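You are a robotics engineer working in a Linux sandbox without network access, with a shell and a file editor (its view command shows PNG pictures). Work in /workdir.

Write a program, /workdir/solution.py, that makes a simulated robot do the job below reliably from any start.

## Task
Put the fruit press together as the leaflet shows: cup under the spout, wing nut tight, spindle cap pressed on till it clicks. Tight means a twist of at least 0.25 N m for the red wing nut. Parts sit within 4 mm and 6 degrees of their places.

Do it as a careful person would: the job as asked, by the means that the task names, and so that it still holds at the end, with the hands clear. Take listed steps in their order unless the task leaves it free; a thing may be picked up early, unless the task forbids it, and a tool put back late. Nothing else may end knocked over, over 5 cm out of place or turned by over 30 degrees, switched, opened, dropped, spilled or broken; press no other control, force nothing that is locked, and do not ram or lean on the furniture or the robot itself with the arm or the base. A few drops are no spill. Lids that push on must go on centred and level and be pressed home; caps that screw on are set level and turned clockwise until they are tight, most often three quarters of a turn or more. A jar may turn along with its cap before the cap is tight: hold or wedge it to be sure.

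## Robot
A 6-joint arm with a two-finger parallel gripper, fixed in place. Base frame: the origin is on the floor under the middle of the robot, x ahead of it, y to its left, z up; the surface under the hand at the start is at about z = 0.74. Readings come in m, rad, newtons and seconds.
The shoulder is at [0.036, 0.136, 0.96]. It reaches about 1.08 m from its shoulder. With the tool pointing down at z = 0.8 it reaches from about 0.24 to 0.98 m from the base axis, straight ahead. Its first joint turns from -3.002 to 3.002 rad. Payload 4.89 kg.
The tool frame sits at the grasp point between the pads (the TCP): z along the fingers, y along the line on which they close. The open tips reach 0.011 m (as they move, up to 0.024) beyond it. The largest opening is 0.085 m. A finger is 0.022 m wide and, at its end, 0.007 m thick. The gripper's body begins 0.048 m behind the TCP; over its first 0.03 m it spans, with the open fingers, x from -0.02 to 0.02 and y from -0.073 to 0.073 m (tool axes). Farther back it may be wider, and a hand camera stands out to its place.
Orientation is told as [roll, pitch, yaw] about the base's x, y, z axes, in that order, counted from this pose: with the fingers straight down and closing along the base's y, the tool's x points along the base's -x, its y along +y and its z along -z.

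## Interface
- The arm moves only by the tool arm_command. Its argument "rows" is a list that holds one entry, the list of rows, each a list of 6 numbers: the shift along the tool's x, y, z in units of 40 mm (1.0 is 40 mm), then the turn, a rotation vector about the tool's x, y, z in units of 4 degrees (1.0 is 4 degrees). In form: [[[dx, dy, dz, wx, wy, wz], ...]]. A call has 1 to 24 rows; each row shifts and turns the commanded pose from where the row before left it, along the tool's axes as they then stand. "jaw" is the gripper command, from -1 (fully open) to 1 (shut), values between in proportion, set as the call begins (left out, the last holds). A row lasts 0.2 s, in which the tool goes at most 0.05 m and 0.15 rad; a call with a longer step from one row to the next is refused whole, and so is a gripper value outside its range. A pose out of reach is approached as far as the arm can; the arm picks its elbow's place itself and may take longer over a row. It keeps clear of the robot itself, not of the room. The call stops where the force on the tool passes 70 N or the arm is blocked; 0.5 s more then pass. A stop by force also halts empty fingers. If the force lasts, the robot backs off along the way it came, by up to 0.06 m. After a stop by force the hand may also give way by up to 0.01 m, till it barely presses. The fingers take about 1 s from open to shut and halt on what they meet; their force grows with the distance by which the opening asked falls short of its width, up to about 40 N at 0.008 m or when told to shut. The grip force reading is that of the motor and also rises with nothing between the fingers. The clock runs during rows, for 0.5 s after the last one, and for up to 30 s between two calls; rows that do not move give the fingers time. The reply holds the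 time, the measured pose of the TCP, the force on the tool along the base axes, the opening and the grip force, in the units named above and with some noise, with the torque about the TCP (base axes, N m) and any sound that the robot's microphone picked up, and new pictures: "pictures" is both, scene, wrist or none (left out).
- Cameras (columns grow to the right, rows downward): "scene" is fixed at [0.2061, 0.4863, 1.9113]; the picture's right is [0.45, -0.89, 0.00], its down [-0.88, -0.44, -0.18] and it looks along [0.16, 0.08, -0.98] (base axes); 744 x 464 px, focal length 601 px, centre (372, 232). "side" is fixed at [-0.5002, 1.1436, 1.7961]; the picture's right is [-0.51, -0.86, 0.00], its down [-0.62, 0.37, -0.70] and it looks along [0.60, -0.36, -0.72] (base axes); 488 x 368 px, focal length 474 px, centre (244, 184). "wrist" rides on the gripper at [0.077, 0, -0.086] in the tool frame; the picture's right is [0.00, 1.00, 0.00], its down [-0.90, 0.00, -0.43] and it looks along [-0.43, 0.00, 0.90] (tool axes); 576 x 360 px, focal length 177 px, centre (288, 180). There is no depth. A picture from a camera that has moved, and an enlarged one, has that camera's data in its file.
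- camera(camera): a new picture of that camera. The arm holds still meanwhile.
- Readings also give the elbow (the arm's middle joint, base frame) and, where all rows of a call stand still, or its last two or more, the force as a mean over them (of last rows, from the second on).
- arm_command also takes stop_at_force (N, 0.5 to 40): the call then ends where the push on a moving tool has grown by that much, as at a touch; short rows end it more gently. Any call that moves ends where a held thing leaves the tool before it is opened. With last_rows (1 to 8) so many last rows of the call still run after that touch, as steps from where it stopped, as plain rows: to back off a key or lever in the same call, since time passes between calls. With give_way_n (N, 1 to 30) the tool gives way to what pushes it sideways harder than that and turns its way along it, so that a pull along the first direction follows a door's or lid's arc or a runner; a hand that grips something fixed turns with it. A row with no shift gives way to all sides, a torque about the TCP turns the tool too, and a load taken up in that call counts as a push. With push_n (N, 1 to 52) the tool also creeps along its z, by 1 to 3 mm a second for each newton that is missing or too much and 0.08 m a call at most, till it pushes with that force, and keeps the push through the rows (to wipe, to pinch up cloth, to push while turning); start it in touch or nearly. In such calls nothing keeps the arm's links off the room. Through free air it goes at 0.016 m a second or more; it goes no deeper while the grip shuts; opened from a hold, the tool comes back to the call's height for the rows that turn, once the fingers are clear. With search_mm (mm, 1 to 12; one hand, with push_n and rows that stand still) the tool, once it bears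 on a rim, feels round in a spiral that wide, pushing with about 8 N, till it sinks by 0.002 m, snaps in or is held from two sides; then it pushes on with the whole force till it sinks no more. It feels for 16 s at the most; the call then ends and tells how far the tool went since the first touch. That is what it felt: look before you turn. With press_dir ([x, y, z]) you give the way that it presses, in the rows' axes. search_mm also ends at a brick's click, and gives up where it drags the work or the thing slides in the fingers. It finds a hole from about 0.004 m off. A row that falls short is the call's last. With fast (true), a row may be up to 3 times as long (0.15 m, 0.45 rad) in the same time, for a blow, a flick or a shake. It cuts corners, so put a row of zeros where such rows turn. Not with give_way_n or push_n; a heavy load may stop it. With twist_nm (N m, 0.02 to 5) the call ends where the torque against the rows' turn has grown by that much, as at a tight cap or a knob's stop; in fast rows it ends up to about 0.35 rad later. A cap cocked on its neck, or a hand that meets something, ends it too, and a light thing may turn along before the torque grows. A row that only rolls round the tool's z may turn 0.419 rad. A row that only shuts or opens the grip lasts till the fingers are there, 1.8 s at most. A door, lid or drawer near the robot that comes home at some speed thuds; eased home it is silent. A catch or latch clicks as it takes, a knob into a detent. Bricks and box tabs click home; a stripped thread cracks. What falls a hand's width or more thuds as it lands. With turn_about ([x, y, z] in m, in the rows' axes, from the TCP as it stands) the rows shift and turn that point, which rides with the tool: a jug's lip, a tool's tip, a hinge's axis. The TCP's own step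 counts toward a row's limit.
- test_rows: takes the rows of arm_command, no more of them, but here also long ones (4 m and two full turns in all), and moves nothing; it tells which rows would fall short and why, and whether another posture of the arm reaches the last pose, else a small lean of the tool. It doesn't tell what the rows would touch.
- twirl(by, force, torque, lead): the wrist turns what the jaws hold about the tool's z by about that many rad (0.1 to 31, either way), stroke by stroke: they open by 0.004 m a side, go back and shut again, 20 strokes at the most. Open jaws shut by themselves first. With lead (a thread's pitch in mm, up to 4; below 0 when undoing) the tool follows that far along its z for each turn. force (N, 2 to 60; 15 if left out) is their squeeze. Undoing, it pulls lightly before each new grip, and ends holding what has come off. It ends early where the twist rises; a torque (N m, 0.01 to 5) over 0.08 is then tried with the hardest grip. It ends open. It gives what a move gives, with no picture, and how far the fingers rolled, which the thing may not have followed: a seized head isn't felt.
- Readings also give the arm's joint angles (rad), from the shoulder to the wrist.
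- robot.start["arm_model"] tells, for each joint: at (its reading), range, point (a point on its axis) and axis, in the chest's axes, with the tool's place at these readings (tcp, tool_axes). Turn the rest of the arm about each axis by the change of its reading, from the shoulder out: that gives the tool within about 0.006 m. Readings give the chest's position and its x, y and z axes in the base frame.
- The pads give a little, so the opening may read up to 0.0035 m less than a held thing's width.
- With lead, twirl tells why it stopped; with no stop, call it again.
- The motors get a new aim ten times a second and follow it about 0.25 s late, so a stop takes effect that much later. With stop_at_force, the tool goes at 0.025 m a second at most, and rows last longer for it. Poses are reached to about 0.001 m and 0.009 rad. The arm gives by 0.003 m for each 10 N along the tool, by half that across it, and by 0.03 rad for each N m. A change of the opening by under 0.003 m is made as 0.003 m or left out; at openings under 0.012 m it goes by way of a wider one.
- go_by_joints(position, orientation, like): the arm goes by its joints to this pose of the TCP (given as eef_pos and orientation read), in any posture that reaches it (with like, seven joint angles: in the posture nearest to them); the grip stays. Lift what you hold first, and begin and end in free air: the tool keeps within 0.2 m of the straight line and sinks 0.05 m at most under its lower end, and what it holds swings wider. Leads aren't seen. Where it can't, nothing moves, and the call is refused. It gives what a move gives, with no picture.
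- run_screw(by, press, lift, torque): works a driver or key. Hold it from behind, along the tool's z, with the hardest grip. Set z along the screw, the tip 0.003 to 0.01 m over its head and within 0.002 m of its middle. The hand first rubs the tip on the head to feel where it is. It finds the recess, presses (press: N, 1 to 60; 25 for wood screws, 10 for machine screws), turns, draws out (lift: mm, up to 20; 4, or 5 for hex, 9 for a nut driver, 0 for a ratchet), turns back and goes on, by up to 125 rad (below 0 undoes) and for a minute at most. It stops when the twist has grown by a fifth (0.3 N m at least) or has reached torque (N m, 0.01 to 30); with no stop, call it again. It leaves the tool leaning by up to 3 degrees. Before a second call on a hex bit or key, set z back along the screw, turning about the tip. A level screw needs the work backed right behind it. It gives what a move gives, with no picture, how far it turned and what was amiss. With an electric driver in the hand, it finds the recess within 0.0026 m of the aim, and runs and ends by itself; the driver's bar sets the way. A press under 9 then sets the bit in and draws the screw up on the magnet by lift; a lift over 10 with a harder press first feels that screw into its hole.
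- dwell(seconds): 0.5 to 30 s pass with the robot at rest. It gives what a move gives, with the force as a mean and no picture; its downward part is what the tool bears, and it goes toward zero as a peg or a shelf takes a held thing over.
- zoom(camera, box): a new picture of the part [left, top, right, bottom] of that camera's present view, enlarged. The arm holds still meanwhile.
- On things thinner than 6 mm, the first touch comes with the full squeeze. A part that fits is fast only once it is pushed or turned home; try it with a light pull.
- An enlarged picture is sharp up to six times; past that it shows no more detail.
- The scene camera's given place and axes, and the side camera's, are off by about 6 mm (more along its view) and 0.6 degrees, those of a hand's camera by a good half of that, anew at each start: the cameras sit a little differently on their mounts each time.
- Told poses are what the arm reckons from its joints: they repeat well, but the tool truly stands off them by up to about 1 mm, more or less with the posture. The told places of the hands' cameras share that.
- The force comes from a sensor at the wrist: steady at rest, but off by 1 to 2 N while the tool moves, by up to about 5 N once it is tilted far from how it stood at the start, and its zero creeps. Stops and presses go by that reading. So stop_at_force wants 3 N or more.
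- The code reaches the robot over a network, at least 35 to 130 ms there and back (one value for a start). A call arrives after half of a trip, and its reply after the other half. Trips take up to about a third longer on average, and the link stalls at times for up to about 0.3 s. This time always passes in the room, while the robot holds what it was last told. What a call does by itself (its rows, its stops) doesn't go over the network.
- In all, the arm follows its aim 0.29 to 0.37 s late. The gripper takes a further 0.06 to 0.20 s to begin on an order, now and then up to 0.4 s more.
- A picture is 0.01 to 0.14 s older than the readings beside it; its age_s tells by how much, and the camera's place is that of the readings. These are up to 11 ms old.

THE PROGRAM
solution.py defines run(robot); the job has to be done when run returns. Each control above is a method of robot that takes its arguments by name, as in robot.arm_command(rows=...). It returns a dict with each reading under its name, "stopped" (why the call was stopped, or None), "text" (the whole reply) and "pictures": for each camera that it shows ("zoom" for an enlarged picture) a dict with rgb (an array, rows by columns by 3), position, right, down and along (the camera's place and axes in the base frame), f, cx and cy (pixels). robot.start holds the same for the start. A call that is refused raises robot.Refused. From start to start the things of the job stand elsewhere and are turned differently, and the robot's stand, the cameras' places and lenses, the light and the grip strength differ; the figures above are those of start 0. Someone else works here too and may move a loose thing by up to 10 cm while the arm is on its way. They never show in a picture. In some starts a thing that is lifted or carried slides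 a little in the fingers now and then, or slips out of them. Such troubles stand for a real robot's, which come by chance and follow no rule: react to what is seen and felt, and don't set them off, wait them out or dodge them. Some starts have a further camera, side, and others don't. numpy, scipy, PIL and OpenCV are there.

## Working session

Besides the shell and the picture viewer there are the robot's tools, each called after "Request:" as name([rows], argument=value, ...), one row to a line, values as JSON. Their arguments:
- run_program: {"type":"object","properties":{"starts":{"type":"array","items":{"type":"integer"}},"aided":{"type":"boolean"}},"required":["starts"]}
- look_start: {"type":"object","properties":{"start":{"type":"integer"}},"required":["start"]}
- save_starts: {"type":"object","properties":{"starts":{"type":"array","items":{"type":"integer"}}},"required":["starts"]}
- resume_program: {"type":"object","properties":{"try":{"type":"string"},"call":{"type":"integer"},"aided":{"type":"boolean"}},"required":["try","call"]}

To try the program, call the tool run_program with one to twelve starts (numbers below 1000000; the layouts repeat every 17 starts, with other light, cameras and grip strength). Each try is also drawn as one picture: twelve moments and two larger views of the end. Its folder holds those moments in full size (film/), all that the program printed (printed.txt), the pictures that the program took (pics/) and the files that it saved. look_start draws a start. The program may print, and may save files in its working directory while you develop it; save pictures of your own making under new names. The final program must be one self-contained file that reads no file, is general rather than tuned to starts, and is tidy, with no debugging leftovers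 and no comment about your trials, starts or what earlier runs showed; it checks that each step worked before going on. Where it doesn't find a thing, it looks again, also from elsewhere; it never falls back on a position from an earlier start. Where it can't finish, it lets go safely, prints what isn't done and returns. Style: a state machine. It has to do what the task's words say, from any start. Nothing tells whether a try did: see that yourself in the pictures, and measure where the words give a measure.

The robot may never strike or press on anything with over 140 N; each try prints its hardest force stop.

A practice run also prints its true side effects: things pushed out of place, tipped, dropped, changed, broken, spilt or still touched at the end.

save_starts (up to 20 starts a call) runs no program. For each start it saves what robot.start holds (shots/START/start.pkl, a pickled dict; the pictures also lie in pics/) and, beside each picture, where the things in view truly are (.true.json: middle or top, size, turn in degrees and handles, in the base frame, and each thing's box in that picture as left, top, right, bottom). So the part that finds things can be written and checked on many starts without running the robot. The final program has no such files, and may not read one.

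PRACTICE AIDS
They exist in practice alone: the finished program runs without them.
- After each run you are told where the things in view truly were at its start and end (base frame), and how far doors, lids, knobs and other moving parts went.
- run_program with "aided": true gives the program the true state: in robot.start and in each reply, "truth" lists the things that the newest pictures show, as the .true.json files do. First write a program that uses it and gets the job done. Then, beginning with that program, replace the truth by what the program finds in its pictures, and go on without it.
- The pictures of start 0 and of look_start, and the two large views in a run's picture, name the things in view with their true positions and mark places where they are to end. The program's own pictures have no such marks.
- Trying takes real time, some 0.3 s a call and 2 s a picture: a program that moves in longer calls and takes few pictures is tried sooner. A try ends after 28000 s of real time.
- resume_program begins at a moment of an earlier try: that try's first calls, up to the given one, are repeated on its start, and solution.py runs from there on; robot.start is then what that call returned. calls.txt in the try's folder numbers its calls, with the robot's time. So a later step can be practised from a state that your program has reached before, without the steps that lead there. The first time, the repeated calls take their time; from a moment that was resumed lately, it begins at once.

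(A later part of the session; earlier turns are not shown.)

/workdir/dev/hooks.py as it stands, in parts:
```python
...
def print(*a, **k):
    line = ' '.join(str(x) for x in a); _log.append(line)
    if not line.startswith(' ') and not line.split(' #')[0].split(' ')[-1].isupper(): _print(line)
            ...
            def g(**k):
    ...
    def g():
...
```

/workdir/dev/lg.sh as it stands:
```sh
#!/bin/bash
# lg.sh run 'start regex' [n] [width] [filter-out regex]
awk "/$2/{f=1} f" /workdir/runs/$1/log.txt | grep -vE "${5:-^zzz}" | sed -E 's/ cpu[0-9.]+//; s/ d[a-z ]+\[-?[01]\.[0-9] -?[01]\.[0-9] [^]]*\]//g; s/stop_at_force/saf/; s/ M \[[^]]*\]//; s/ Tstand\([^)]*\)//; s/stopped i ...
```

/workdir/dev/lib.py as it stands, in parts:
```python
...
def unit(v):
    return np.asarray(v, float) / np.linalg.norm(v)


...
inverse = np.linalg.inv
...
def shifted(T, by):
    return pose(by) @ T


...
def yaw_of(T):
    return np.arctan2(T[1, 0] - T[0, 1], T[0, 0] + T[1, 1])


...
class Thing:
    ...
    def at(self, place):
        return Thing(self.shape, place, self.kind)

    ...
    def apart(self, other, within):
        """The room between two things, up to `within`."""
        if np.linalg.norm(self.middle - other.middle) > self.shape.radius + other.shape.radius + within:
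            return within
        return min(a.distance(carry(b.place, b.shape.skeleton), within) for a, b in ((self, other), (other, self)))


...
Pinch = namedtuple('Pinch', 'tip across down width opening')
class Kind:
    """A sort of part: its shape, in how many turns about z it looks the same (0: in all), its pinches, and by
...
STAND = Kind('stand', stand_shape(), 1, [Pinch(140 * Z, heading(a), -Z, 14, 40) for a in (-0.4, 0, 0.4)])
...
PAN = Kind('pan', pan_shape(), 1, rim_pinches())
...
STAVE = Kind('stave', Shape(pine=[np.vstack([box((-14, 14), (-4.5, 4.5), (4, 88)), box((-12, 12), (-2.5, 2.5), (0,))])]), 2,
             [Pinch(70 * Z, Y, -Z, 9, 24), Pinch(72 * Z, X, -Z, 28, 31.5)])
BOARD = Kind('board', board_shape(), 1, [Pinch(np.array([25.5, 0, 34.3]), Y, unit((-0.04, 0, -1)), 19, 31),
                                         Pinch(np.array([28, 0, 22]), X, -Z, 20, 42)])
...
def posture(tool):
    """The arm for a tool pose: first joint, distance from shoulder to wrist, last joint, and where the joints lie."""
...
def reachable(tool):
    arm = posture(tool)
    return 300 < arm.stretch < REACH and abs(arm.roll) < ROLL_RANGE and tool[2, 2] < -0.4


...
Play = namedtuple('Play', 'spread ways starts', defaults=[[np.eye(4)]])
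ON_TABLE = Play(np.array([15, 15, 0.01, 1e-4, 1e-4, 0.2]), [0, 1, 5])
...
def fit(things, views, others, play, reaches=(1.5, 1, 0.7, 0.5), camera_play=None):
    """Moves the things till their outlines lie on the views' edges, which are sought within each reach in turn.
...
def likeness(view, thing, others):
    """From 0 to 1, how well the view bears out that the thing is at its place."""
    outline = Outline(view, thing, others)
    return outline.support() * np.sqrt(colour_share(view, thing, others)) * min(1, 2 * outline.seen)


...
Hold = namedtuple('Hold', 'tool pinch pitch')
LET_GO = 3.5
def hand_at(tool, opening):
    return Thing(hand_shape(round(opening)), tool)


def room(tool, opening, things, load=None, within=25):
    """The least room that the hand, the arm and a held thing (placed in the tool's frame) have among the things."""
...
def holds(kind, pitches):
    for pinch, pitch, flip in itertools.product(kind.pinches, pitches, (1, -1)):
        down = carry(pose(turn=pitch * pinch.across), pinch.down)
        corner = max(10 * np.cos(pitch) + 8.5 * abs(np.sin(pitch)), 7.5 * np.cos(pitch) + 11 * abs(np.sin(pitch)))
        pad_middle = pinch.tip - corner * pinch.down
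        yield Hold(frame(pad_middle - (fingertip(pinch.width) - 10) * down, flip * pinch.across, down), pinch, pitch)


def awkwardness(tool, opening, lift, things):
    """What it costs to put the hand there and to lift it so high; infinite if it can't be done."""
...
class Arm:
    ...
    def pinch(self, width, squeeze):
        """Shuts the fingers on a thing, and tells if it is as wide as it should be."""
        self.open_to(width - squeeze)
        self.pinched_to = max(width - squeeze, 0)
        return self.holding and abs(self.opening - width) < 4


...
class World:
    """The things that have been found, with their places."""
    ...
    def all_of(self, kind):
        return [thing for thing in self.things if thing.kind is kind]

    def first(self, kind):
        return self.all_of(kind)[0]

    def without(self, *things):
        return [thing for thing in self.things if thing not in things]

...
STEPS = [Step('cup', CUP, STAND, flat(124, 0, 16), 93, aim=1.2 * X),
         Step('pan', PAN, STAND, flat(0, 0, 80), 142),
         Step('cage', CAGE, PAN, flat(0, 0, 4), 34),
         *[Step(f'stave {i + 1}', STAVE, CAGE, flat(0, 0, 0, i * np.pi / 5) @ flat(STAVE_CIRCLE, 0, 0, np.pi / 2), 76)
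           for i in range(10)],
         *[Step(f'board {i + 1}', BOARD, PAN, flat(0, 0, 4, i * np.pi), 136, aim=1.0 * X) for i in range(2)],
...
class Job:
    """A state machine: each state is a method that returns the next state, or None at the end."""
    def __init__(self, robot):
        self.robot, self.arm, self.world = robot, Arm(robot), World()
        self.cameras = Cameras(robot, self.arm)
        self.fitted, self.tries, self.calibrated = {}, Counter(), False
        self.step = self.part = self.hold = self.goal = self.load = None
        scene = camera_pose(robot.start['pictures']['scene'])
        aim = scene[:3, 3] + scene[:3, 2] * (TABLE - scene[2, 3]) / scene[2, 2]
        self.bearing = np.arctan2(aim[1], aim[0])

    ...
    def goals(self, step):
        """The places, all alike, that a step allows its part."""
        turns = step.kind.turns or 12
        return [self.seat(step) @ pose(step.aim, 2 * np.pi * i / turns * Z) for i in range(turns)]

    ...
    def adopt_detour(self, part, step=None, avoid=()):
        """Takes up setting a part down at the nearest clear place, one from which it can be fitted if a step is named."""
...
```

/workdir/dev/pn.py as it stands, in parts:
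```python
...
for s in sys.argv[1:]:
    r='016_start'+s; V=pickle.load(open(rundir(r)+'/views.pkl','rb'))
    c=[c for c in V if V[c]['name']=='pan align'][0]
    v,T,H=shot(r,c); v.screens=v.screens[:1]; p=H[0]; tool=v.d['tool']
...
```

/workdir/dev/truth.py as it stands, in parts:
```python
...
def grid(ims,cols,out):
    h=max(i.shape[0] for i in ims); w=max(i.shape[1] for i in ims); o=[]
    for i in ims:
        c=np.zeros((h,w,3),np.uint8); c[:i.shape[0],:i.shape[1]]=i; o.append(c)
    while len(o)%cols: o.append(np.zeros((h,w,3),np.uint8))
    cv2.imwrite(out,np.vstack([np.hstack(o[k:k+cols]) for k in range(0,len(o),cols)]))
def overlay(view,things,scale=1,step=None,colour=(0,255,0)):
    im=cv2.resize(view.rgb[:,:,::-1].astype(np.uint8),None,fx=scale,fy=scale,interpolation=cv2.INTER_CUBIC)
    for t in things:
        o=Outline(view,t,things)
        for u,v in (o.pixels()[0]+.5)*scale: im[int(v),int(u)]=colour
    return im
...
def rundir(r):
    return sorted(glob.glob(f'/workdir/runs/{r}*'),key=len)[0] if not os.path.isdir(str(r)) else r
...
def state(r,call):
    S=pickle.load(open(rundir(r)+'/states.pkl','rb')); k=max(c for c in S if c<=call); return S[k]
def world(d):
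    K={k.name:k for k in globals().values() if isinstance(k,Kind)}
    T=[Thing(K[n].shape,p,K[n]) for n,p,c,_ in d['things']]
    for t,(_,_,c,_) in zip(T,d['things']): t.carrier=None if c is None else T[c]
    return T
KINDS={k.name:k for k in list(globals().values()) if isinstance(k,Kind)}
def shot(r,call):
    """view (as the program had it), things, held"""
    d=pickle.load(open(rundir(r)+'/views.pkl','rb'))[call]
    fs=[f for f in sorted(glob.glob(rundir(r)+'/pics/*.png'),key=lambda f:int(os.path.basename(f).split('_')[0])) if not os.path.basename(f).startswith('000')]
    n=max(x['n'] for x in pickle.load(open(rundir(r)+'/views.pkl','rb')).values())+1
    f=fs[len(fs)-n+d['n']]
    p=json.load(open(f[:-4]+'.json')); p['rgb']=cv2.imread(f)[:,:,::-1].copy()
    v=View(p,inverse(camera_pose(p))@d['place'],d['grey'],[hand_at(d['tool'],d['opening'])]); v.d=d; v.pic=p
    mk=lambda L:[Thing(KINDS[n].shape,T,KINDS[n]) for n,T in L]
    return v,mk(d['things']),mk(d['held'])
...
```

View /workdir/pics/m1.png

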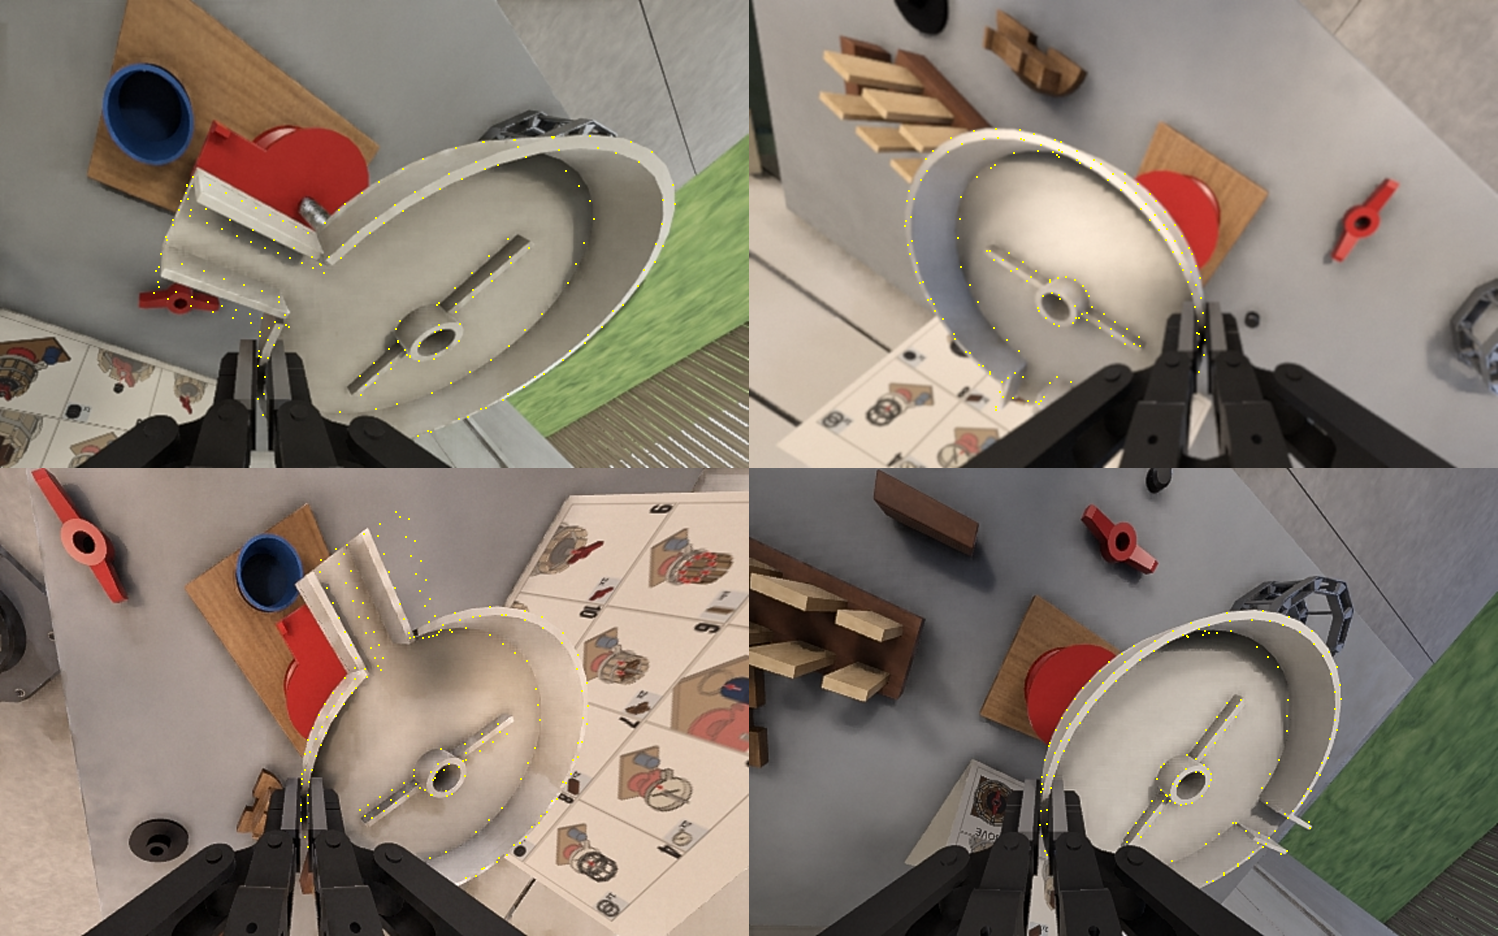

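```bash
cd /workdir; for s in 0 1 3 6 9 14 15 16; do echo -n "$s: "; grep -E 'CALIBRATE' runs/016_start$s/log.txt | tail -1 | grep -oE 'cam\[[^]]*\]|Tstand\([^)]*\)' | tr '\n' ' '; grep -E '(cup|pan) (CARRY|ALIGN)' runs/016_start$s/log.txt | head -6 | grep -oE 'Tstand\([^ ]* [^ ]*' | sed 's/Tstand//' | tr '\n' ' '; echo; done; cat > dev/st.py <<'E'
from truth import *
for s in sys.argv[1:]:
    r='016_start'+s; V=pickle.load(open(rundir(r)+'/views.pkl','rb'))
    cal=[c for c in V if V[c]['name'].endswith('calibrate')][-4:]
    ref=[T for n,T in V[cal[-1]]['things'] if n=='stand'][0]
    out=[]
    for c in cal+[c for c in V if V[c]['name'] in('cup carry','cup align','cup check','pan carry','pan align')][:5]:
        v,T,H=shot(r,c); st=[t for t in T if t.kind is STAND][0]; v.screens+=H
        t=st.at(ref); fit([t],[v],[x for x in T if x is not st],ON_TABLE,(3,2,1.5,1,.7,.5)); D=inverse(ref)@t.place
        out.append('%s(%.1f %.1f %.1f)'%(V[c]['name'].replace('calibrate','').replace(' ','')[:4],*D[:2,3],np.degrees(yaw_of(D))))
    print(s,' '.join(out))
E
cd dev; python3 st.py 0 1 6 9 15 16
```

```text
0: cam[-1.7 0.9 4.0 | -0.1 -0.4 -0.2] Tstand(0.6 0.8 0.0 0 t0) (1.1 -1.1 (1.4 -0.9 (0.3 1.1 (0.8 0.8 (1.0 0.5 (1.0 0.7 
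1: cam[-1.1 2.8 -3.6 | -0.4 -0.1 0.0] Tstand(1.5 0.1 -0.0 0 t0) (1.7 -0.3 (1.6 -0.4 (1.4 -0.2 (1.1 -0.3 (0.9 -0.5 (1.1 -0.2 
3: cam[0.2 -1.5 -2.9 | 0.1 0.2 0.1] Tstand(-0.5 0.7 -0.0 -0 t0) (-0.2 1.4 (0.3 0.9 (-0.5 1.0 (-0.5 1.2 (-0.5 0.6 (-0.4 0.9 
6: cam[-3.7 -3.5 7.7 | 0.1 0.1 -0.0] Tstand(-0.1 -1.2 0.0 0 t0) (-1.1 -0.1 (-0.8 -0.7 (-0.7 -1.0 (-0.6 -1.1 
9: cam[2.1 -0.7 -1.5 | -0.1 0.2 0.1] Tstand(-0.7 0.4 -0.0 0 t0) (-0.9 0.0 (-1.1 -0.0 (-0.5 0.7 (-0.5 0.7 (-0.7 0.8 (-0.6 0.3 
14: cam[0.2 -1.8 -0.4 | -0.1 0.3 0.0] Tstand(0.1 1.1 0.0 1 t0) (0.2 1.5 (0.3 1.8 (0.4 0.7 (0.2 0.3 
15: cam[4.3 1.4 -7.3 | -0.2 -0.1 0.0] Tstand(0.5 1.5 -0.0 0 t0) (0.8 1.4 (1.2 0.9 (0.6 0.7 (0.6 1.0 
16: cam[-1.8 0.5 -6.7 | 0.4 0.0 -0.1] Tstand(2.0 1.7 -0.0 0 t0) (2.2 1.7 (1.6 1.4 (-0.1 1.9 (0.3 2.3 (0.5 1.2 (0.7 1.5 
0 (0.2 0.0 -0.0) (0.4 -0.1 0.0) (-0.1 0.0 -0.1) (0.0 -0.0 -0.1) cupc(-0.2 -0.8 0.1) cupa(-0.5 -0.3 -0.1) cupc(-1.0 -0.4 -0.0) panc(0.1 0.1 -0.0) pana(0.1 0.4 -0.1)
1 (-0.1 0.1 -0.0) (-0.2 -0.0 -0.0) (-0.0 -0.0 0.1) (0.0 0.1 -0.0) cupc(-0.1 -0.5 -0.0) cupa(-0.4 -0.2 0.0) cupc(-0.0 -0.4 -0.1) panc(-0.1 -0.0 0.2) pana(-0.2 0.1 0.5)
6 (-0.3 -0.2 -0.1) (0.3 -0.1 0.0) (-0.1 -0.1 -0.1) (0.2 0.1 -0.2) cupc(0.1 0.1 -0.1) cupa(-0.8 0.0 -0.1) cupc(-0.7 0.3 -0.4) panc(-0.3 0.0 0.2) pana(-0.5 -0.1 0.1)
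9 (0.0 0.0 -0.0) (-0.1 -0.0 0.0) (0.2 -0.1 0.1) (0.1 0.2 0.0) cupc(-0.1 0.4 0.0) cupa(0.1 0.6 -0.2) cupc(-0.1 0.4 -0.1) panc(0.0 -0.4 -0.1) pana(0.1 -0.3 -0.1)
15 (-0.0 0.1 0.1) (-0.2 0.0 -0.2) (0.3 -0.1 0.1) (0.0 -0.0 0.2) cupc(-0.6 0.1 0.1) cupa(-0.3 0.3 0.1) cupc(-0.2 0.1 -0.0) panc(0.5 -0.0 -0.2) pana(0.2 0.2 -0.3)
16 (-0.4 -0.1 -0.1) (-0.3 0.5 0.0) (0.0 -0.3 0.0) (0.0 -0.6 -0.0) cupc(0.2 -0.1 0.1) cupa(-1.7 -0.4 0.2) cupc(-1.9 0.0 -0.1) panc(-0.9 1.2 -0.1) pana(-0.7 1.1 0.0)
```

```bash
cd /workdir; python3 -c "
import json
for t in json.load(open('shots/0/pics/000_scene.true.json'))['things']:
    if t['name']!='stave': print(t['name'],t['size'],t['foot_top_z'])"; cat > dev/sc.py <<'E'
from truth import *
from collections import defaultdict
R=defaultdict(list)
for s in '0 1 3 6 8 9 14 15 16'.split():
    r='016_start'+s; V=pickle.load(open(rundir(r)+'/views.pkl','rb')); done=set()
    for c in V:
        n=V[c]['name']
        if not n.endswith(' aim') or n in done or n.split()[0] not in ('cup','pan','cage','stand'): continue
        done.add(n); v,T,H=shot(r,c); k=KINDS[n.split()[0]]; t=[x for x in T if x.kind is k]
        if not t: continue
        t=t[0]; h=t.at(t.place); fit([h],[v],[x for x in T if x is not t],Play(np.array([9,9,9,.1,.1,.1]),[]),(2,1.5,1,1,.7,.5,.5))
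        R[k.name].append('%.1f/%.0f(%.2f)'%((h.middle-t.middle)[2],np.linalg.norm(v.eye-t.middle),likeness(v,h,[x for x in T if x is not t])))
for k in R: print(k,*R[k])
v,T,H=shot('016_start9',40); t=[x for x in T if x.kind is PAN]
v2,T2,H=shot('016_start0',41); t2=[x for x in T2 if x.kind is PAN]
grid([overlay(v,t,1.6),overlay(v2,t2,1.6)],2,'/workdir/pics/m1.png')
E
cd dev; python3 sc.py
```

```text
press stand [0.144, 0.236, 0.211] [0.74, 0.951]
blue juice cup [0.055, 0.055, 0.052] [0.74, 0.792]
white juice pan [0.162, 0.199, 0.022] [0.74, 0.762]
hoop cage [0.145, 0.138, 0.066] [0.74, 0.806]
half-round pressing board [0.106, 0.051, 0.042] [0.74, 0.782]
pressing block [0.02, 0.076, 0.038] [0.74, 0.778]
cup -0.1/171(0.94) -1.1/178(0.91) -0.2/177(0.90) 0.5/167(0.87) 0.8/181(0.92) -0.4/177(0.88) 0.8/175(0.88) 0.2/182(0.93) -3.1/181(0.91)
pan 1.3/184(0.62) 0.3/213(0.48) 1.0/191(0.64) 1.6/200(0.59) 0.4/213(0.70) 1.2/190(0.66) 1.7/211(0.63) -1.9/204(0.67)
stand -0.3/254(0.58) 0.2/257(0.55) 0.7/251(0.57)
cage 0.4/186(0.39) 0.2/196(0.56) 0.8/195(0.54) -0.5/201(0.07) -2.4/201(0.56)
```

View /workdir/pics/m1.png

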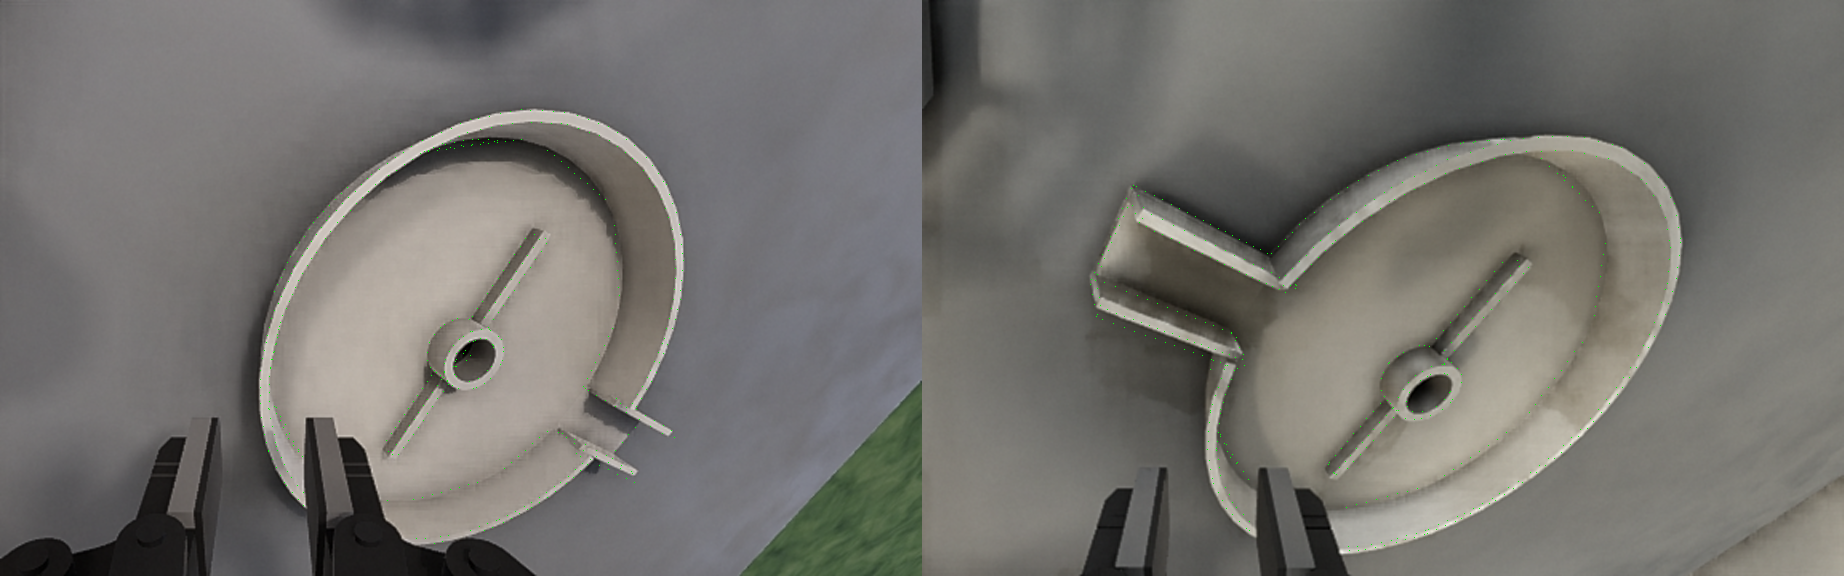

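```bash
cd /workdir; awk '/pan ALIGN/{f=1} f' runs/016_start9/log.txt | grep -vE 'jaw=|stop_at' | awk '/pan RELEASE/{c++} c>=1' | head -14 | sed -E 's/ cpu[0-9.]+//; s/ Tstand\([^)]*\)//' | cut -c1-220; grep -B12 -m1 'pan RELEASE' runs/016_start9/log.txt | grep short | tr '\n' ' '; echo; echo == 8; dev/lg.sh 016_start8 'CALIBRATE' 40 200 'jaw=|saf' | grep -vE 'cup' ; echo == 15;  dev/lg.sh 016_start15 'pan CHOOSE' 16 200 'jaw='
```

```text
pan RELEASE #126-128
   check [-1.1 0.5 -0.1 | 0.1 -0.4 -2.5]
pan CHECK #128-129 pan:0.31 dpan[-1.1 0.5 -0.1 | 0.1 -0.4 -2.5] Tpan(-0.0 -0.3 4.0 -0 t6)
cage CHOOSE #129-129 pitch -0 tip [62.   0.  54.5] roll -0.3/-0.6
cage APPROACH #129-132 cage:0.57,0.57,0.51,0.49 dcage[2.7 -0.8 -0.0 | -0.0 -0.0 0.0] Tcage(-1.2 0.9 -0.0 -0 t0)
cage AIM #132-134 cage:0.57 dcage[-0.1 -0.2 0.0 | 0.0 0.0 -0.0] Tcage(-1.3 0.7 -0.0 -0 t0)
cage GRASP #134-138
   #139 t364.9 z229.8 F [1.3, -0.5, 0.0] M [0.08, 0.19, -0.02] w6.7/0N stopped in row 4: the held thing left the tool; the commanded pose is now the measured one STOP
cage CARRY #138-139
cage RECOVER #139-142 Tcage(-6.3 -1.3 -0.0 15 t0)
cage CHOOSE #142-142 pitch -0 tip [62.   0.  54.5] roll -0.3/-0.3
cage SURVEY #142-148 cage:0.53,0.53,0.39,0.38
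stand 421 620 131; rack 645 443 -46; leaflet 449 840 34; plate 447 314 -0; wing nut 317 499 -48; board 609 178 1; board 722 528 -38; block 715 250 -86; block 486 433 -41; cap 259 458 0; cup 340 713 101; pan 422 619 129; 
cage CHOOSE #148-148 pitch -0 tip [ 50.16 -36.44  54.5 ] roll -0.0/-0.0
   short 44.6    short 42.5    short -0.7 
== 8
 CALIBRATE #5-15 stand:0.64,0.61 cam[-1.3 0.7 -5.2 | 0.1 0.0 -0.2] stand[464.7 731.6 740.0 | -0.0 0.0 -138.8]
detour CHOOSE #15-15 pitch -0 tip [0. 0. 4.] roll -0.7/2.3
detour AIM #18-20 wing nut:0.71
   #22 saf=4.00 z27.6 F [-0.3, 0.0, 0.3] w52.5/0N 
detour GRASP #20-24
detour ALIGN #27-29 wing nut:0.71 slide[0.4 -0.2 -0.8 | -0.1 -1.0 -0.0]
   #30 saf=3.50 z28.2 F [-0.4, -0.1, -1.7] w31.4/27N row 12: touch STOP
   short 1.5
detour INSERT #29-30
detour RELEASE #30-32
detour CHECK #32-33 wing nut:0.60,0.60
stand nearer CHOOSE #33-33 pitch -0 tip [  0.   0. 140.] roll -1.0/-1.4
stand nearer APPROACH #33-36 stand:0.62,0.60 cage:0.48 cap:0.67 wing nut:0.80 Tstand(1.3 -0.0 -0.0 0 t0)
stand nearer AIM #36-38 stand:0.54 Tstand(1.1 0.2 -0.0 0 t0)
   #40 saf=4.00 z164.5 F [0.1, -0.2, 0.4] w40.0/0N 
stand nearer GRASP #38-42
stand nearer ALIGN #42-44 stand:0.29,0.29
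   #45 saf=3.50 z171.6 F [-0.1, 0.3, -22.9] w14.8/33N row 13: touch STOP
   short 7.1
stand nearer INSERT #44-45
stand nearer RELEASE #45-47
stand nearer CHECK #47-48 stand:0.58,0.34 dstand[-3.8 -3.5 0.0 | -0.0 0.0 -8.8] Tstand(0.9 -0.0 0.0 0 t0)
   #55 saf=4.00 z50.5 F [0.0, 0.1, 0.2] w75.5/0N 
   #63 saf=3.50 z117.8 F [0.0, -0.3, -1.0] w56.2/19N 
   #64 saf=3.50 z76.7 F [-0.4, -0.5, -0.5] w56.2/19N 
   #65 saf=3.50 z67.0 F [-0.2, 0.2, 0.3] w56.2/19N row 7: touch STOP
   short 0.8
   check [-1.1 -1.4 -0.0 | -0.1 -0.6 -0.0]
== 15
pan CHOOSE #35-35 pitch -0 tip [-65.73  37.95   6.5 ] roll 0.9/0.7
pan APPROACH #35-38 pan:0.53,0.51 wing nut:0.65 dpan[-2.0 -0.4 0.0 | -0.0 -0.0 0.2] Tpan(-0.4 1.3 -0.0 -0 t0)
pan AIM #38-40 pan:0.44 Tpan(-0.5 1.3 -0.0 -0 t0)
   #42 saf=4.00 z30.4 F [-0.4, 1.2, -0.2] w23.2/0N 
pan GRASP #40-44
   #45 z200.7 F [-0.4, 1.5, -0.8] w0.0/26N row 4: the held thing left the tool; the commanded pose is now the measured one STOP
pan CARRY #44-45
pan RECOVER #45-48 Tpan(2.1 -7.2 -0.0 -2 t0)
pan CHOOSE #48-48 pitch -0 tip [-65.73  37.95   6.5 ] roll 0.9/0.9
pan SURVEY #48-54 pan:0.61,0.51
stand 444 695 -163; rack 673 561 -46; leaflet 628 774 59; cage 54 820 -7; plate 523 352 -0; wing nut 278 840 58; board 494 485 36; board 623 384 22; block 626 275 -93; block 427 417 16; cap 168 697 0;
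pan CHOOSE #54-54 pitch -0 tip [-65.73  37.95   6.5 ] roll 0.9/0.0
pan APPROACH #54-58 pan:0.52,0.51 wing nut:0.66 dpan[-2.1 -0.6 0.0 | -0.0 -0.0 -0.3] Tpan(-0.8 1.0 0.0 -1 t0)
pan AIM #58-60 pan:0.47 Tpan(-1.0 0.8 0.0 -0 t0)
   #62 saf=4.00 z30.4 F [-0.4, 1.2, -0.2] w22.7/0N 
pan GRASP #60-64
```

```bash
cd /workdir; for s in 6 14 15 16; do echo "== $s"; awk '/cage CHOOSE/{f=1} f' runs/016_start$s/log.txt | grep -E 'CHOOSE|short|RETRIEVE|RECOVER' | sed -E 's/ #[0-9-]+ cpu[0-9.]+//; s/ pitch (-?[0-9]+) tip.*/ p\1/; s/   short//; s/stave /s/; s/ CHOOSE//; s/RETRIEVE.*/RETR/' | tr '\n' ' ' | cut -c1-900; echo; done; for s in 6 14 16; do grep -E 'board' runs/016_start$s/log.txt | tail -3 | cut -c1-200; done
```

```text
== 6
cage p-0  1.1 s4 p-0  7.6  7.9  8.0  7.8  2.0 s4 RETR s4 p-0  70.1  70.0  70.1  70.0  4.0  4.1  4.0  3.9  4.0  3.8  4.0  3.9  3.8  4.0  4.1  3.9  3.8  3.9 s5 p-0  0.7 s3 p-0  0.5 s6 p-0  0.7 s2 p-0  0.6 s7 p-0  0.6 s1 p-0  0.9 s8 p-0  1.3 s10 p-0  1.4 s9 p-0  2.4 s9 p-0 

== 14
cage p-0  0.3 s6 p15  0.1 s5 p-0  0.0 s7 p-0  0.4 s4 p-0  0.6 s8 p-0  -1.0 s3 p-0  0.9 s9 p-0  0.6 s2 p-0  1.5 s10 p-0  1.0 s1 p-0  1.6 s1 p-0 

== 15
cage p-0 cage p-0  0.2 s3 p-0  67.8  68.0  2.0 s4 p-0  0.2 s2 p-0  0.1 s5 p-0  0.5 s1 p-0  0.1 s6 p-0  0.3 s10 p-0  1.2 s7 p-0  0.5 s9 p-0  52.1  28.9  28.4  28.2  27.0  14.8  15.9  17.5  15.3  41.7  39.3  39.3  40.5  40.0  39.5  40.0  41.4  39.5  39.4  39.5  39.6  41.5  39.6  39.5  39.8  39.7  39.4  39.3  38.9  39.9  39.8  39.7  39.0  40.0  39.7  39.5  37.1  37.5  39.4  37.1  37.5  37.5  37.7  38.0  37.7  35.8  34.4  35.8  35.3  35.5  35.4  36.5  35.6  35.4 

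== 16
cage p-0  -1.1 s3 p-0  0.5 s2 p-0  0.1 s4 p-0  -0.7 s1 p-0  -1.7 s5 p-0  -0.5 s10 p-0  3.9  -2.0 s6 p-0  5.0  4.9  2.6  -0.4 s9 p-0  4.6  -1.7 s7 p-0  -1.4 s8 p-15  -2.4 s8 RETR s8 p-0  43.6  -3.1 s8 p-0 

stave 10 APPROACH #321-324 cpu0.4 rack:0.75 plate:0.58 board:0.61 block:0.68,0.62 drack[-0.2 -0.2 0.0 | -0.0 0.0 0.0] dplate[-0.2 -0.1 -0.0 | 0.0 -0.0 0.0] dboard[0.4 -0.3 0.0 | 0.0 -0.0 0.1] dblock[-
stave 9 APPROACH #340-343 cpu0.5 rack:0.79 plate:0.57 board:0.62 block:0.70,0.46 drack[0.5 0.2 0.0 | -0.0 -0.0 0.0] dplate[-0.4 0.6 -0.0 | 0.0 -0.0 -0.0] dboard[-0.2 -0.2 0.0 | 0.0 -0.0 -0.1] dblock[1
Giving up: the board lies where the hand can't take it.
stave 10 APPROACH #266-269 cpu0.4 rack:0.82 plate:0.74 board:0.66,0.58 block:0.73,0.39 drack[-0.4 -0.0 0.0 | -0.0 0.0 -0.0] dplate[-0.5 0.5 -0.0 | 0.0 -0.0 0.0] dboard[0.0 0.5 0.0 | 0.0 -0.0 0.0] dboa
stave 1 APPROACH #286-289 cpu0.5 rack:0.85 plate:0.75 board:0.70,0.68 block:0.76,0.37 drack[0.6 -0.1 0.0 | -0.0 0.0 -0.0] dplate[-0.0 -0.2 -0.0 | 0.0 -0.0 -0.0] dboard[-0.2 -0.1 0.0 | 0.0 -0.0 0.0] db
Giving up: the board lies where the hand can't take it.
stave 8 APPROACH #414-417 cpu0.3 rack:0.85 board:0.49 block:0.81 drack[-0.8 -0.1 -0.0 | 0.0 0.0 -0.1] dboard[0.0 -0.4 -0.0 | -0.0 -0.0 -0.3] dblock[-0.2 -0.4 -0.0 | -0.0 -0.0 0.1] Tstand(-1.1 0.7 -0.1
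stave 8 APPROACH #438-441 cpu0.4 stand:0.35 wing nut:0.75 board:0.58 dstand[-1.0 0.8 -0.0 | -0.0 0.0 0.0] dwing nut[0.7 0.8 -0.0 | -0.0 -0.0 -0.2] dboard[-0.7 2.2 -0.0 | 0.0 -0.0 1.1] Tstand(0.6 -0.5 
Giving up: the board lies where the hand can't take it.
```

```bash
cd /workdir/dev; cat >> truth.py <<'E'
def job_at(r,call=10**6):
    """a Job with the state of that moment, without a robot"""
    import types
    d=state(r,call); j=Job.__new__(Job); j.world=World(); T=world(d)
    j.world.things=[t for t,x in zip(T,d['things']) if x[3]]; j.fitted={k:T[v] for k,v in d['fitted'].items()}
    j.part=None if d['part'] is None else T[d['part']]; j.step=next((s for s in STEPS if s.name==d['step']),None)
    j.hold=d['hold'] and Hold(d['hold'][0],Pinch(*d['hold'][1]),d['hold'][2]); j.goal=d['goal']; j.load=None if d['load'] is None else j.part.at(d['load'])
    j.bearing=d['bearing']; j.world.footprints=d['footprints']; j.tries=Counter(); j.d=d
    return j
E
cat > _t.py <<'E'
from truth import *
import time
j=job_at('016_start6'); 
for name in 'board 1','board 2':
    step=[s for s in STEPS if s.name==name][0]; g=j.goals(step)[0]
    for h in holds(BOARD,[0]):
        T=g@h.tool; print(name,h.pinch.width,reachable(T),[round(room(shifted(T,u*Z),h.pinch.width+LET_GO,j.world.things),1) for u in range(0,140,10)])
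T=g@list(holds(BOARD,[0]))[0].tool
for u in (0,20,40,60,80):
    H=hand_at(shifted(T,u*Z),22.5); print(u,[(t.kind.name,round(H.apart(t,5),1)) for t in j.world.things if H.apart(t,5)<5])
j=job_at('016_start8'); step=STEPS[1]; pan=j.world.first(PAN); O=j.world.without(pan)
for lean in (0,15,30,45):
    for h in holds(PAN,{-np.radians(lean),np.radians(lean)}):
        a=awkwardness(pan.place@h.tool,22,25,O)
        if a<np.inf: print(lean,h.pinch.tip,round(a,1),round(awkwardness(j.goals(step)[0]@h.tool,6.2,142,O),1),end='; ')
t=time.time(); print(j.adopt_detour(pan,step),time.time()-t)
E
python3 _t.py | cut -c1-1500
```

```text
board 1 19 True [np.float64(-2.3), np.float64(1.0), np.float64(7.5), np.float64(8.4), np.float64(8.9), np.float64(8.9), np.float64(8.9), np.float64(8.8), np.float64(8.7), np.float64(9.0), np.float64(14.1), np.float64(20.9), np.float64(25.0), np.float64(25.0)]
board 1 19 True [np.float64(-2.3), np.float64(1.0), np.float64(7.5), np.float64(8.4), np.float64(8.9), np.float64(8.9), np.float64(8.9), np.float64(8.8), np.float64(8.7), np.float64(9.0), np.float64(14.1), np.float64(20.9), np.float64(25.0), np.float64(25.0)]
board 1 20 True [np.float64(-15.8), np.float64(-10.7), np.float64(-5.6), np.float64(-5.4), np.float64(-5.4), np.float64(-5.5), np.float64(-4.4), np.float64(-4.3), np.float64(-4.3), np.float64(-3.3), np.float64(1.1), np.float64(5.9), np.float64(15.1), np.float64(25.0)]
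board 1 20 True [np.float64(-15.8), np.float64(-10.7), np.float64(-5.6), np.float64(-5.4), np.float64(-5.4), np.float64(-5.5), np.float64(-4.4), np.float64(-4.3), np.float64(-4.3), np.float64(-3.3), np.float64(1.1), np.float64(5.9), np.float64(15.1), np.float64(25.0)]
board 2 19 True [np.float64(-3.3), np.float64(-0.5), np.float64(7.1), np.float64(9.5), np.float64(9.7), np.float64(9.7), np.float64(9.7), np.float64(9.7), np.float64(9.7), np.float64(10.8), np.float64(15.7), np.float64(22.7), np.float64(25.0), np.float64(25.0)]
board 2 19 True [np.float64(-3.3), np.float64(-0.5), np.float64(7.1), np.float64(9.5), np.float64(9.7), np.float64(9.7), np.float64(9.7), np.float64(9.7), np.float64(9.7), np.float64(10.8), np.float64(15.7), np.float64(22.7), np.float64(25.0), np.float64(25.0)]
board 2 20 True [np.float64(-13.2), np.float64(-8.2), np.float64(-5.1), np.float64(-5.1), np.float64(-5.0), np.float64(-5.8), np.float64(-4.2), np.float64(-2.8), np.float64(-2.8), np.float64(-1.6), np.float64(1.1), np.float64(6.6), np.float64(15.1), np.float64(25.0)]
board 2 20 True [np.float64(-13.2), np.float64(-8.2), np.float64(-5.1), np.float64(-5.1), np.float64(-5.0), np.float64(-5.8), np.float64(-4.2), np.float64(-2.8), np.float64(-2.8), np.float64(-1.6), np.float64(1.1), np.float64(6.6), np.float64(15.1), np.float64(25.0)]
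0 [('stave', np.float64(3.6)), ('stave', np.float64(-3.3)), ('stave', np.float64(-0.7)), ('stave', np.float64(3.9))]
20 []
40 []
60 []
80 []
False 28.11522603034973
```

```bash
cd /workdir/dev; cat > _t.py <<'E'
from truth import *
j=job_at('016_start6'); step=[s for s in STEPS if s.name=='board 1'][0]; g=j.goals(step)[0]
ST=[t for t in j.world.things if t.kind is STAVE]; SP=j.world.all_of(STAND)
for x0,l in (25.5,.04),(22,.06),(20,.08),(19,.1),(17,.12),(15,.15):
    k=Kind('b',BOARD.shape,1,[Pinch(np.array([x0,0,36.]),Y,unit((-l,0,-1)),19,31)]); h=next(holds(k,[0])); T=g@h.tool
    print(x0,l,'staves %.1f %.1f spindle %.1f'%(room(T,19,ST),room(T,22.5,ST),room(T,22.5,SP)))
j=job_at('016_start8'); pan=j.world.first(PAN); O=j.world.without(pan)
print([(t.kind.name,t.place[:2,3].round()) for t in j.world.things if t.kind is not STAVE], np.degrees(yaw_of(pan.place)))
for lean in (0,15,30,45):
    for h in holds(PAN,{-np.radians(lean),np.radians(lean)}):
        T=pan.place@h.tool; p=posture(T)
        if p.stretch<830: print(lean,h.pinch.tip[:2].round(),round(p.stretch),round(p.roll,1),round(room(T,22,O),1),end='; ')
E
python3 _t.py | cut -c1-1500
```

```text
25.5 0.04 staves -1.4 -2.2 spindle 4.8
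22 0.06 staves 0.2 -0.5 spindle 3.3
20 0.08 staves 0.4 -0.2 spindle 3.2
19 0.1 staves 0.2 -0.2 spindle 4.0
17 0.12 staves 0.8 0.8 spindle 3.8
15 0.15 staves 1.2 1.2 spindle 3.7
[('rack', array([627., 581.])), ('leaflet', array([-85., 392.])), ('pan', array([108., 980.])), ('cage', array([177., 712.])), ('plate', array([514., 371.])), ('board', array([625., 368.])), ('board', array([499., 487.])), ('block', array([782., 287.])), ('block', array([633., 276.])), ('cap', array([241., 564.])), ('wing nut', array([309., 501.])), ('stand', array([432., 705.])), ('cup', array([326., 637.]))] -110.10582722305905
0 [66. 38.] 736 -2.0 -3.3; 0 [66. 38.] 736 1.2 -3.3; 0 [54. 54.] 750 -2.3 -20.7; 0 [54. 54.] 750 0.9 -20.7; 0 [38. 66.] 774 -2.6 -22.6; 0 [38. 66.] 774 0.6 -22.6; 0 [20. 73.] 805 -2.8 -45.2; 0 [20. 73.] 805 0.3 -45.2; 0 [ 54. -54.] 816 -0.5 -58.8; 0 [ 54. -54.] 816 2.6 -58.8; 0 [ 66. -38.] 783 -0.8 -26.8; 0 [ 66. -38.] 783 2.3 -26.8; 15 [66. 38.] 755 -2.1 -28.9; 15 [66. 38.] 755 1.1 -28.9; 15 [66. 38.] 725 -1.9 -17.3; 15 [66. 38.] 725 1.2 -17.3; 15 [54. 54.] 788 -2.4 -10.2; 15 [54. 54.] 788 0.8 -10.2; 15 [54. 54.] 722 -2.2 -6.2; 15 [54. 54.] 722 0.9 -6.2; 15 [38. 66.] 827 -2.7 -5.9; 15 [38. 66.] 827 0.5 -5.9; 15 [38. 66.] 730 -2.5 -11.9; 15 [38. 66.] 730 0.7 -11.9; 15 [20. 73.] 749 -2.8 -34.3; 15 [20. 73.] 749 0.4 -34.3; 15 [ 0. 76.] 777 -3.1 -6.8; 15 [ 0. 76.] 777 0.1 -6.8; 15 [-20.  73.] 812 2.9 -23.1; 15 [-20.  73.] 812 -0.2 -23.1; 15 [ 20. -73.] 825 -0.0 -58.1; 15 [ 20. -73.] 825 3.1 -58.1; 15 [ 38. -66.] 789 -0.3 -42.1; 15 [ 38. -66.] 789 2.8 -42.1; 15 [ 54. -54.] 758 -0.6 -12.7; 15 [ 54. -54.] 758 2.6 -12.7; 15 [ 66. -38.] 735 -0.9 -15.6; 15 [ 66. -38.] 735 2.3 -15.6; 30 [66. 38.] 783 -2.2 -13.7; 30 [66. 38.] 783 0.9 -13.7; 30 [66. 38.] 725 -1.9 -23.9; 30 [66. 38.]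 725 1.3 -23.9; 30 [54. 54.] 706 -2.2 -17.1; 30 [54. 54.] 706 1.0 -17.1; 30 [38. 66.] 701 -2.5 -4.6; 30 [38. 66.] 701 0.7 -4.6; 30 [20. 73.] 709 -2.7 -19.7; 30 [20. 73.] 709 0.4 -19.7; 30 [ 0. 76.] 728 -3.0 -32.3; 30 [ 0. 76.] 728 0.2 -32.3; 30 [-20.  73.] 758 3.0 -5.7; 30 [-20.  73.] 758 -0.1 -5.7; 30 [-38.  
```

```bash
cd /workdir; dev/lg.sh 016_start15 'stave 9 CHOOSE' 34 230 'jaw=|short' | cut -c1-200 | grep -vE 'z1[0-9][0-9].[0-9] F \[-?0\.., -?0\.., -?0\..\]' ; cd dev; python3 - <<'E'
import pickle
V=pickle.load(open('/workdir/runs/016_start15/views.pkl','rb')); print([(c,V[c]['name']) for c in V if 'stave 9' in V[c]['name']])
E
```

```text
stave 9 CHOOSE #289-289 pitch -0 tip [ 0.  0. 70.] roll 1.5/-0.9
stave 9 APPROACH #289-292 rack:0.79 board:0.50,0.29 Tcage(1.0 1.4 0.1 -0 t0) Tstave(0.5 2.5 0.0 -0 t0)
stave 9 AIM #292-294 stave:0.84 Tcage(1.0 1.4 0.1 -0 t0) Tstave(0.7 1.9 0.0 -0 t0)
stave 9 GRASP #294-298
stave 9 CARRY #298-301 stand:0.43 Tcage(0.0 1.8 0.1 0 t0) Tstave(0.5 1.9 3.1 0 t1)
stave 9 ALIGN #301-303 stave:0.55,0.54 cage:0.42 slide[-8.0 0.0 14.4 | 0.0 2.8 -0.0] Tcage(0.1 1.9 0.1 1 t0) Tstave(6.7 2.0 -10.7 -0 t2)
stave 9 ALIGN #303-305 stave:0.58,0.58 cage:0.41 slide[-2.4 -0.0 3.4 | -0.0 0.6 0.0] Tcage(0.3 2.2 0.1 1 t0) Tstave(7.9 1.2 -14.6 1 t3)
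stave 9 ALIGN #305-307 stave:0.52,0.51 cage:0.41 slide[0.1 0.0 0.1 | 0.0 -0.1 -0.0] Tcage(0.3 2.2 0.1 1 t0) Tstave(8.8 2.2 -14.6 1 t3)
   #308 saf=3.50 z247.3 F [0.0, 0.1, 0.6] w8.8/33N row 16: touch STOP
   #310 saf=3.50 z224.1 F [0.4, -0.3, -0.4] w8.8/32N row 17: touch STOP
   #312 saf=3.50 z223.6 F [0.4, -0.6, -0.2] w8.8/32N row 5: touch STOP
   #314 saf=3.50 z223.4 F [1.9, -2.0, 0.1] w9.1/33N row 4: touch STOP
   #316 saf=3.50 z222.2 F [1.4, 0.0, -1.2] w9.1/33N row 4: touch STOP
   #318 saf=3.50 z210.0 F [0.4, 0.0, -0.9] w8.8/32N row 10: touch STOP
   #320 saf=3.50 z211.1 F [2.7, -1.0, -0.7] w9.1/33N row 4: touch STOP
   #322 saf=3.50 z212.7 F [1.8, -2.9, 0.5] w9.1/33N row 3: touch STOP
   #324 saf=3.50 z210.5 F [1.9, 0.0, -0.7] w9.1/33N row 4: touch STOP
stave 9 INSERT #307-325
stave 9 ALIGN #325-327 stave:0.56,0.54 cage:0.16 slide[-5.5 0.0 3.5 | 0.0 1.8 -0.0] Tcage(4.3 2.2 0.1 2 t0) Tstave(11.8 2.2 -17.6 1 t5)
stave 9 ALIGN #327-329 stave:0.56,0.56 cage:0.18 slide[-0.2 0.0 1.1 | 0.0 -0.1 -0.0] Tcage(4.3 2.2 0.1 2 t0) Tstave(12.8 2.2 -18.6 1 t6)
   #330 saf=3.50 z240.9 F [1.1, -0.3, 0.5] w8.8/33N row 21: touch STOP
   #332 saf=3.50 z238.5 F [0.2, -1.2, -0.2] w8.8/33N row 5: touch STOP
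   #334 saf=3.50 z238.5 F [1.2, -0.4, 0.7] w9.1/33N row 4: touch STOP
   #336 saf=3.50 z239.7 F [0.3, -1.0, -0.1] w9.1/34N row 4: touch STOP
   #338 saf=3.50 z239.2 F [0.4, 0.1, -0.1] w8.8/33N row 5: touch STOP
   #340 saf=3.50 z238.7 F [0.1, 0.2, -0.3] w8.8/33N row 4: touch STOP
   #342 saf=3.50 z239.2 F [1.0, -0.3, 0.0] w8.8/33N row 4: touch STOP
   #344 saf=3.50 z240.6 F [0.4, -1.7, 0.4] w8.8/33N row 4: touch STOP
   #346 saf=3.50 z238.7 F [0.1, 0.6, 0.2] w8.8/33N row 5: touch STOP
stave 9 INSERT #329-347
stave 9 ALIGN #347-349 stave:0.57,0.57 cage:0.18 slide[0.3 0.0 0.3 | 0.0 -0.5 -0.0] Tcage(3.3 2.2 0.1 4 t0) Tstave(12.8 2.2 -18.6 1 t6)
   #350 saf=3.50 z238.9 F [0.2, 0.2, 0.0] w8.8/33N row 23: touch STOP
   #352 saf=3.50 z239.0 F [0.4, -0.4, -0.3] w8.8/33N row 4: touch STOP
[(292, 'stave 9 approach'), (294, 'stave 9 aim'), (300, 'stave 9 carry'), (302, 'stave 9 align'), (304, 'stave 9 align'), (306, 'stave 9 align'), (326, 'stave 9 align'), (328, 'stave 9 align'), (348, 'stave 9 align'), (368, 'stave 9 align'), (388, 'stave 9 align'), (408, 'stave 9 align'), (410, 'stave 9 align')]
```

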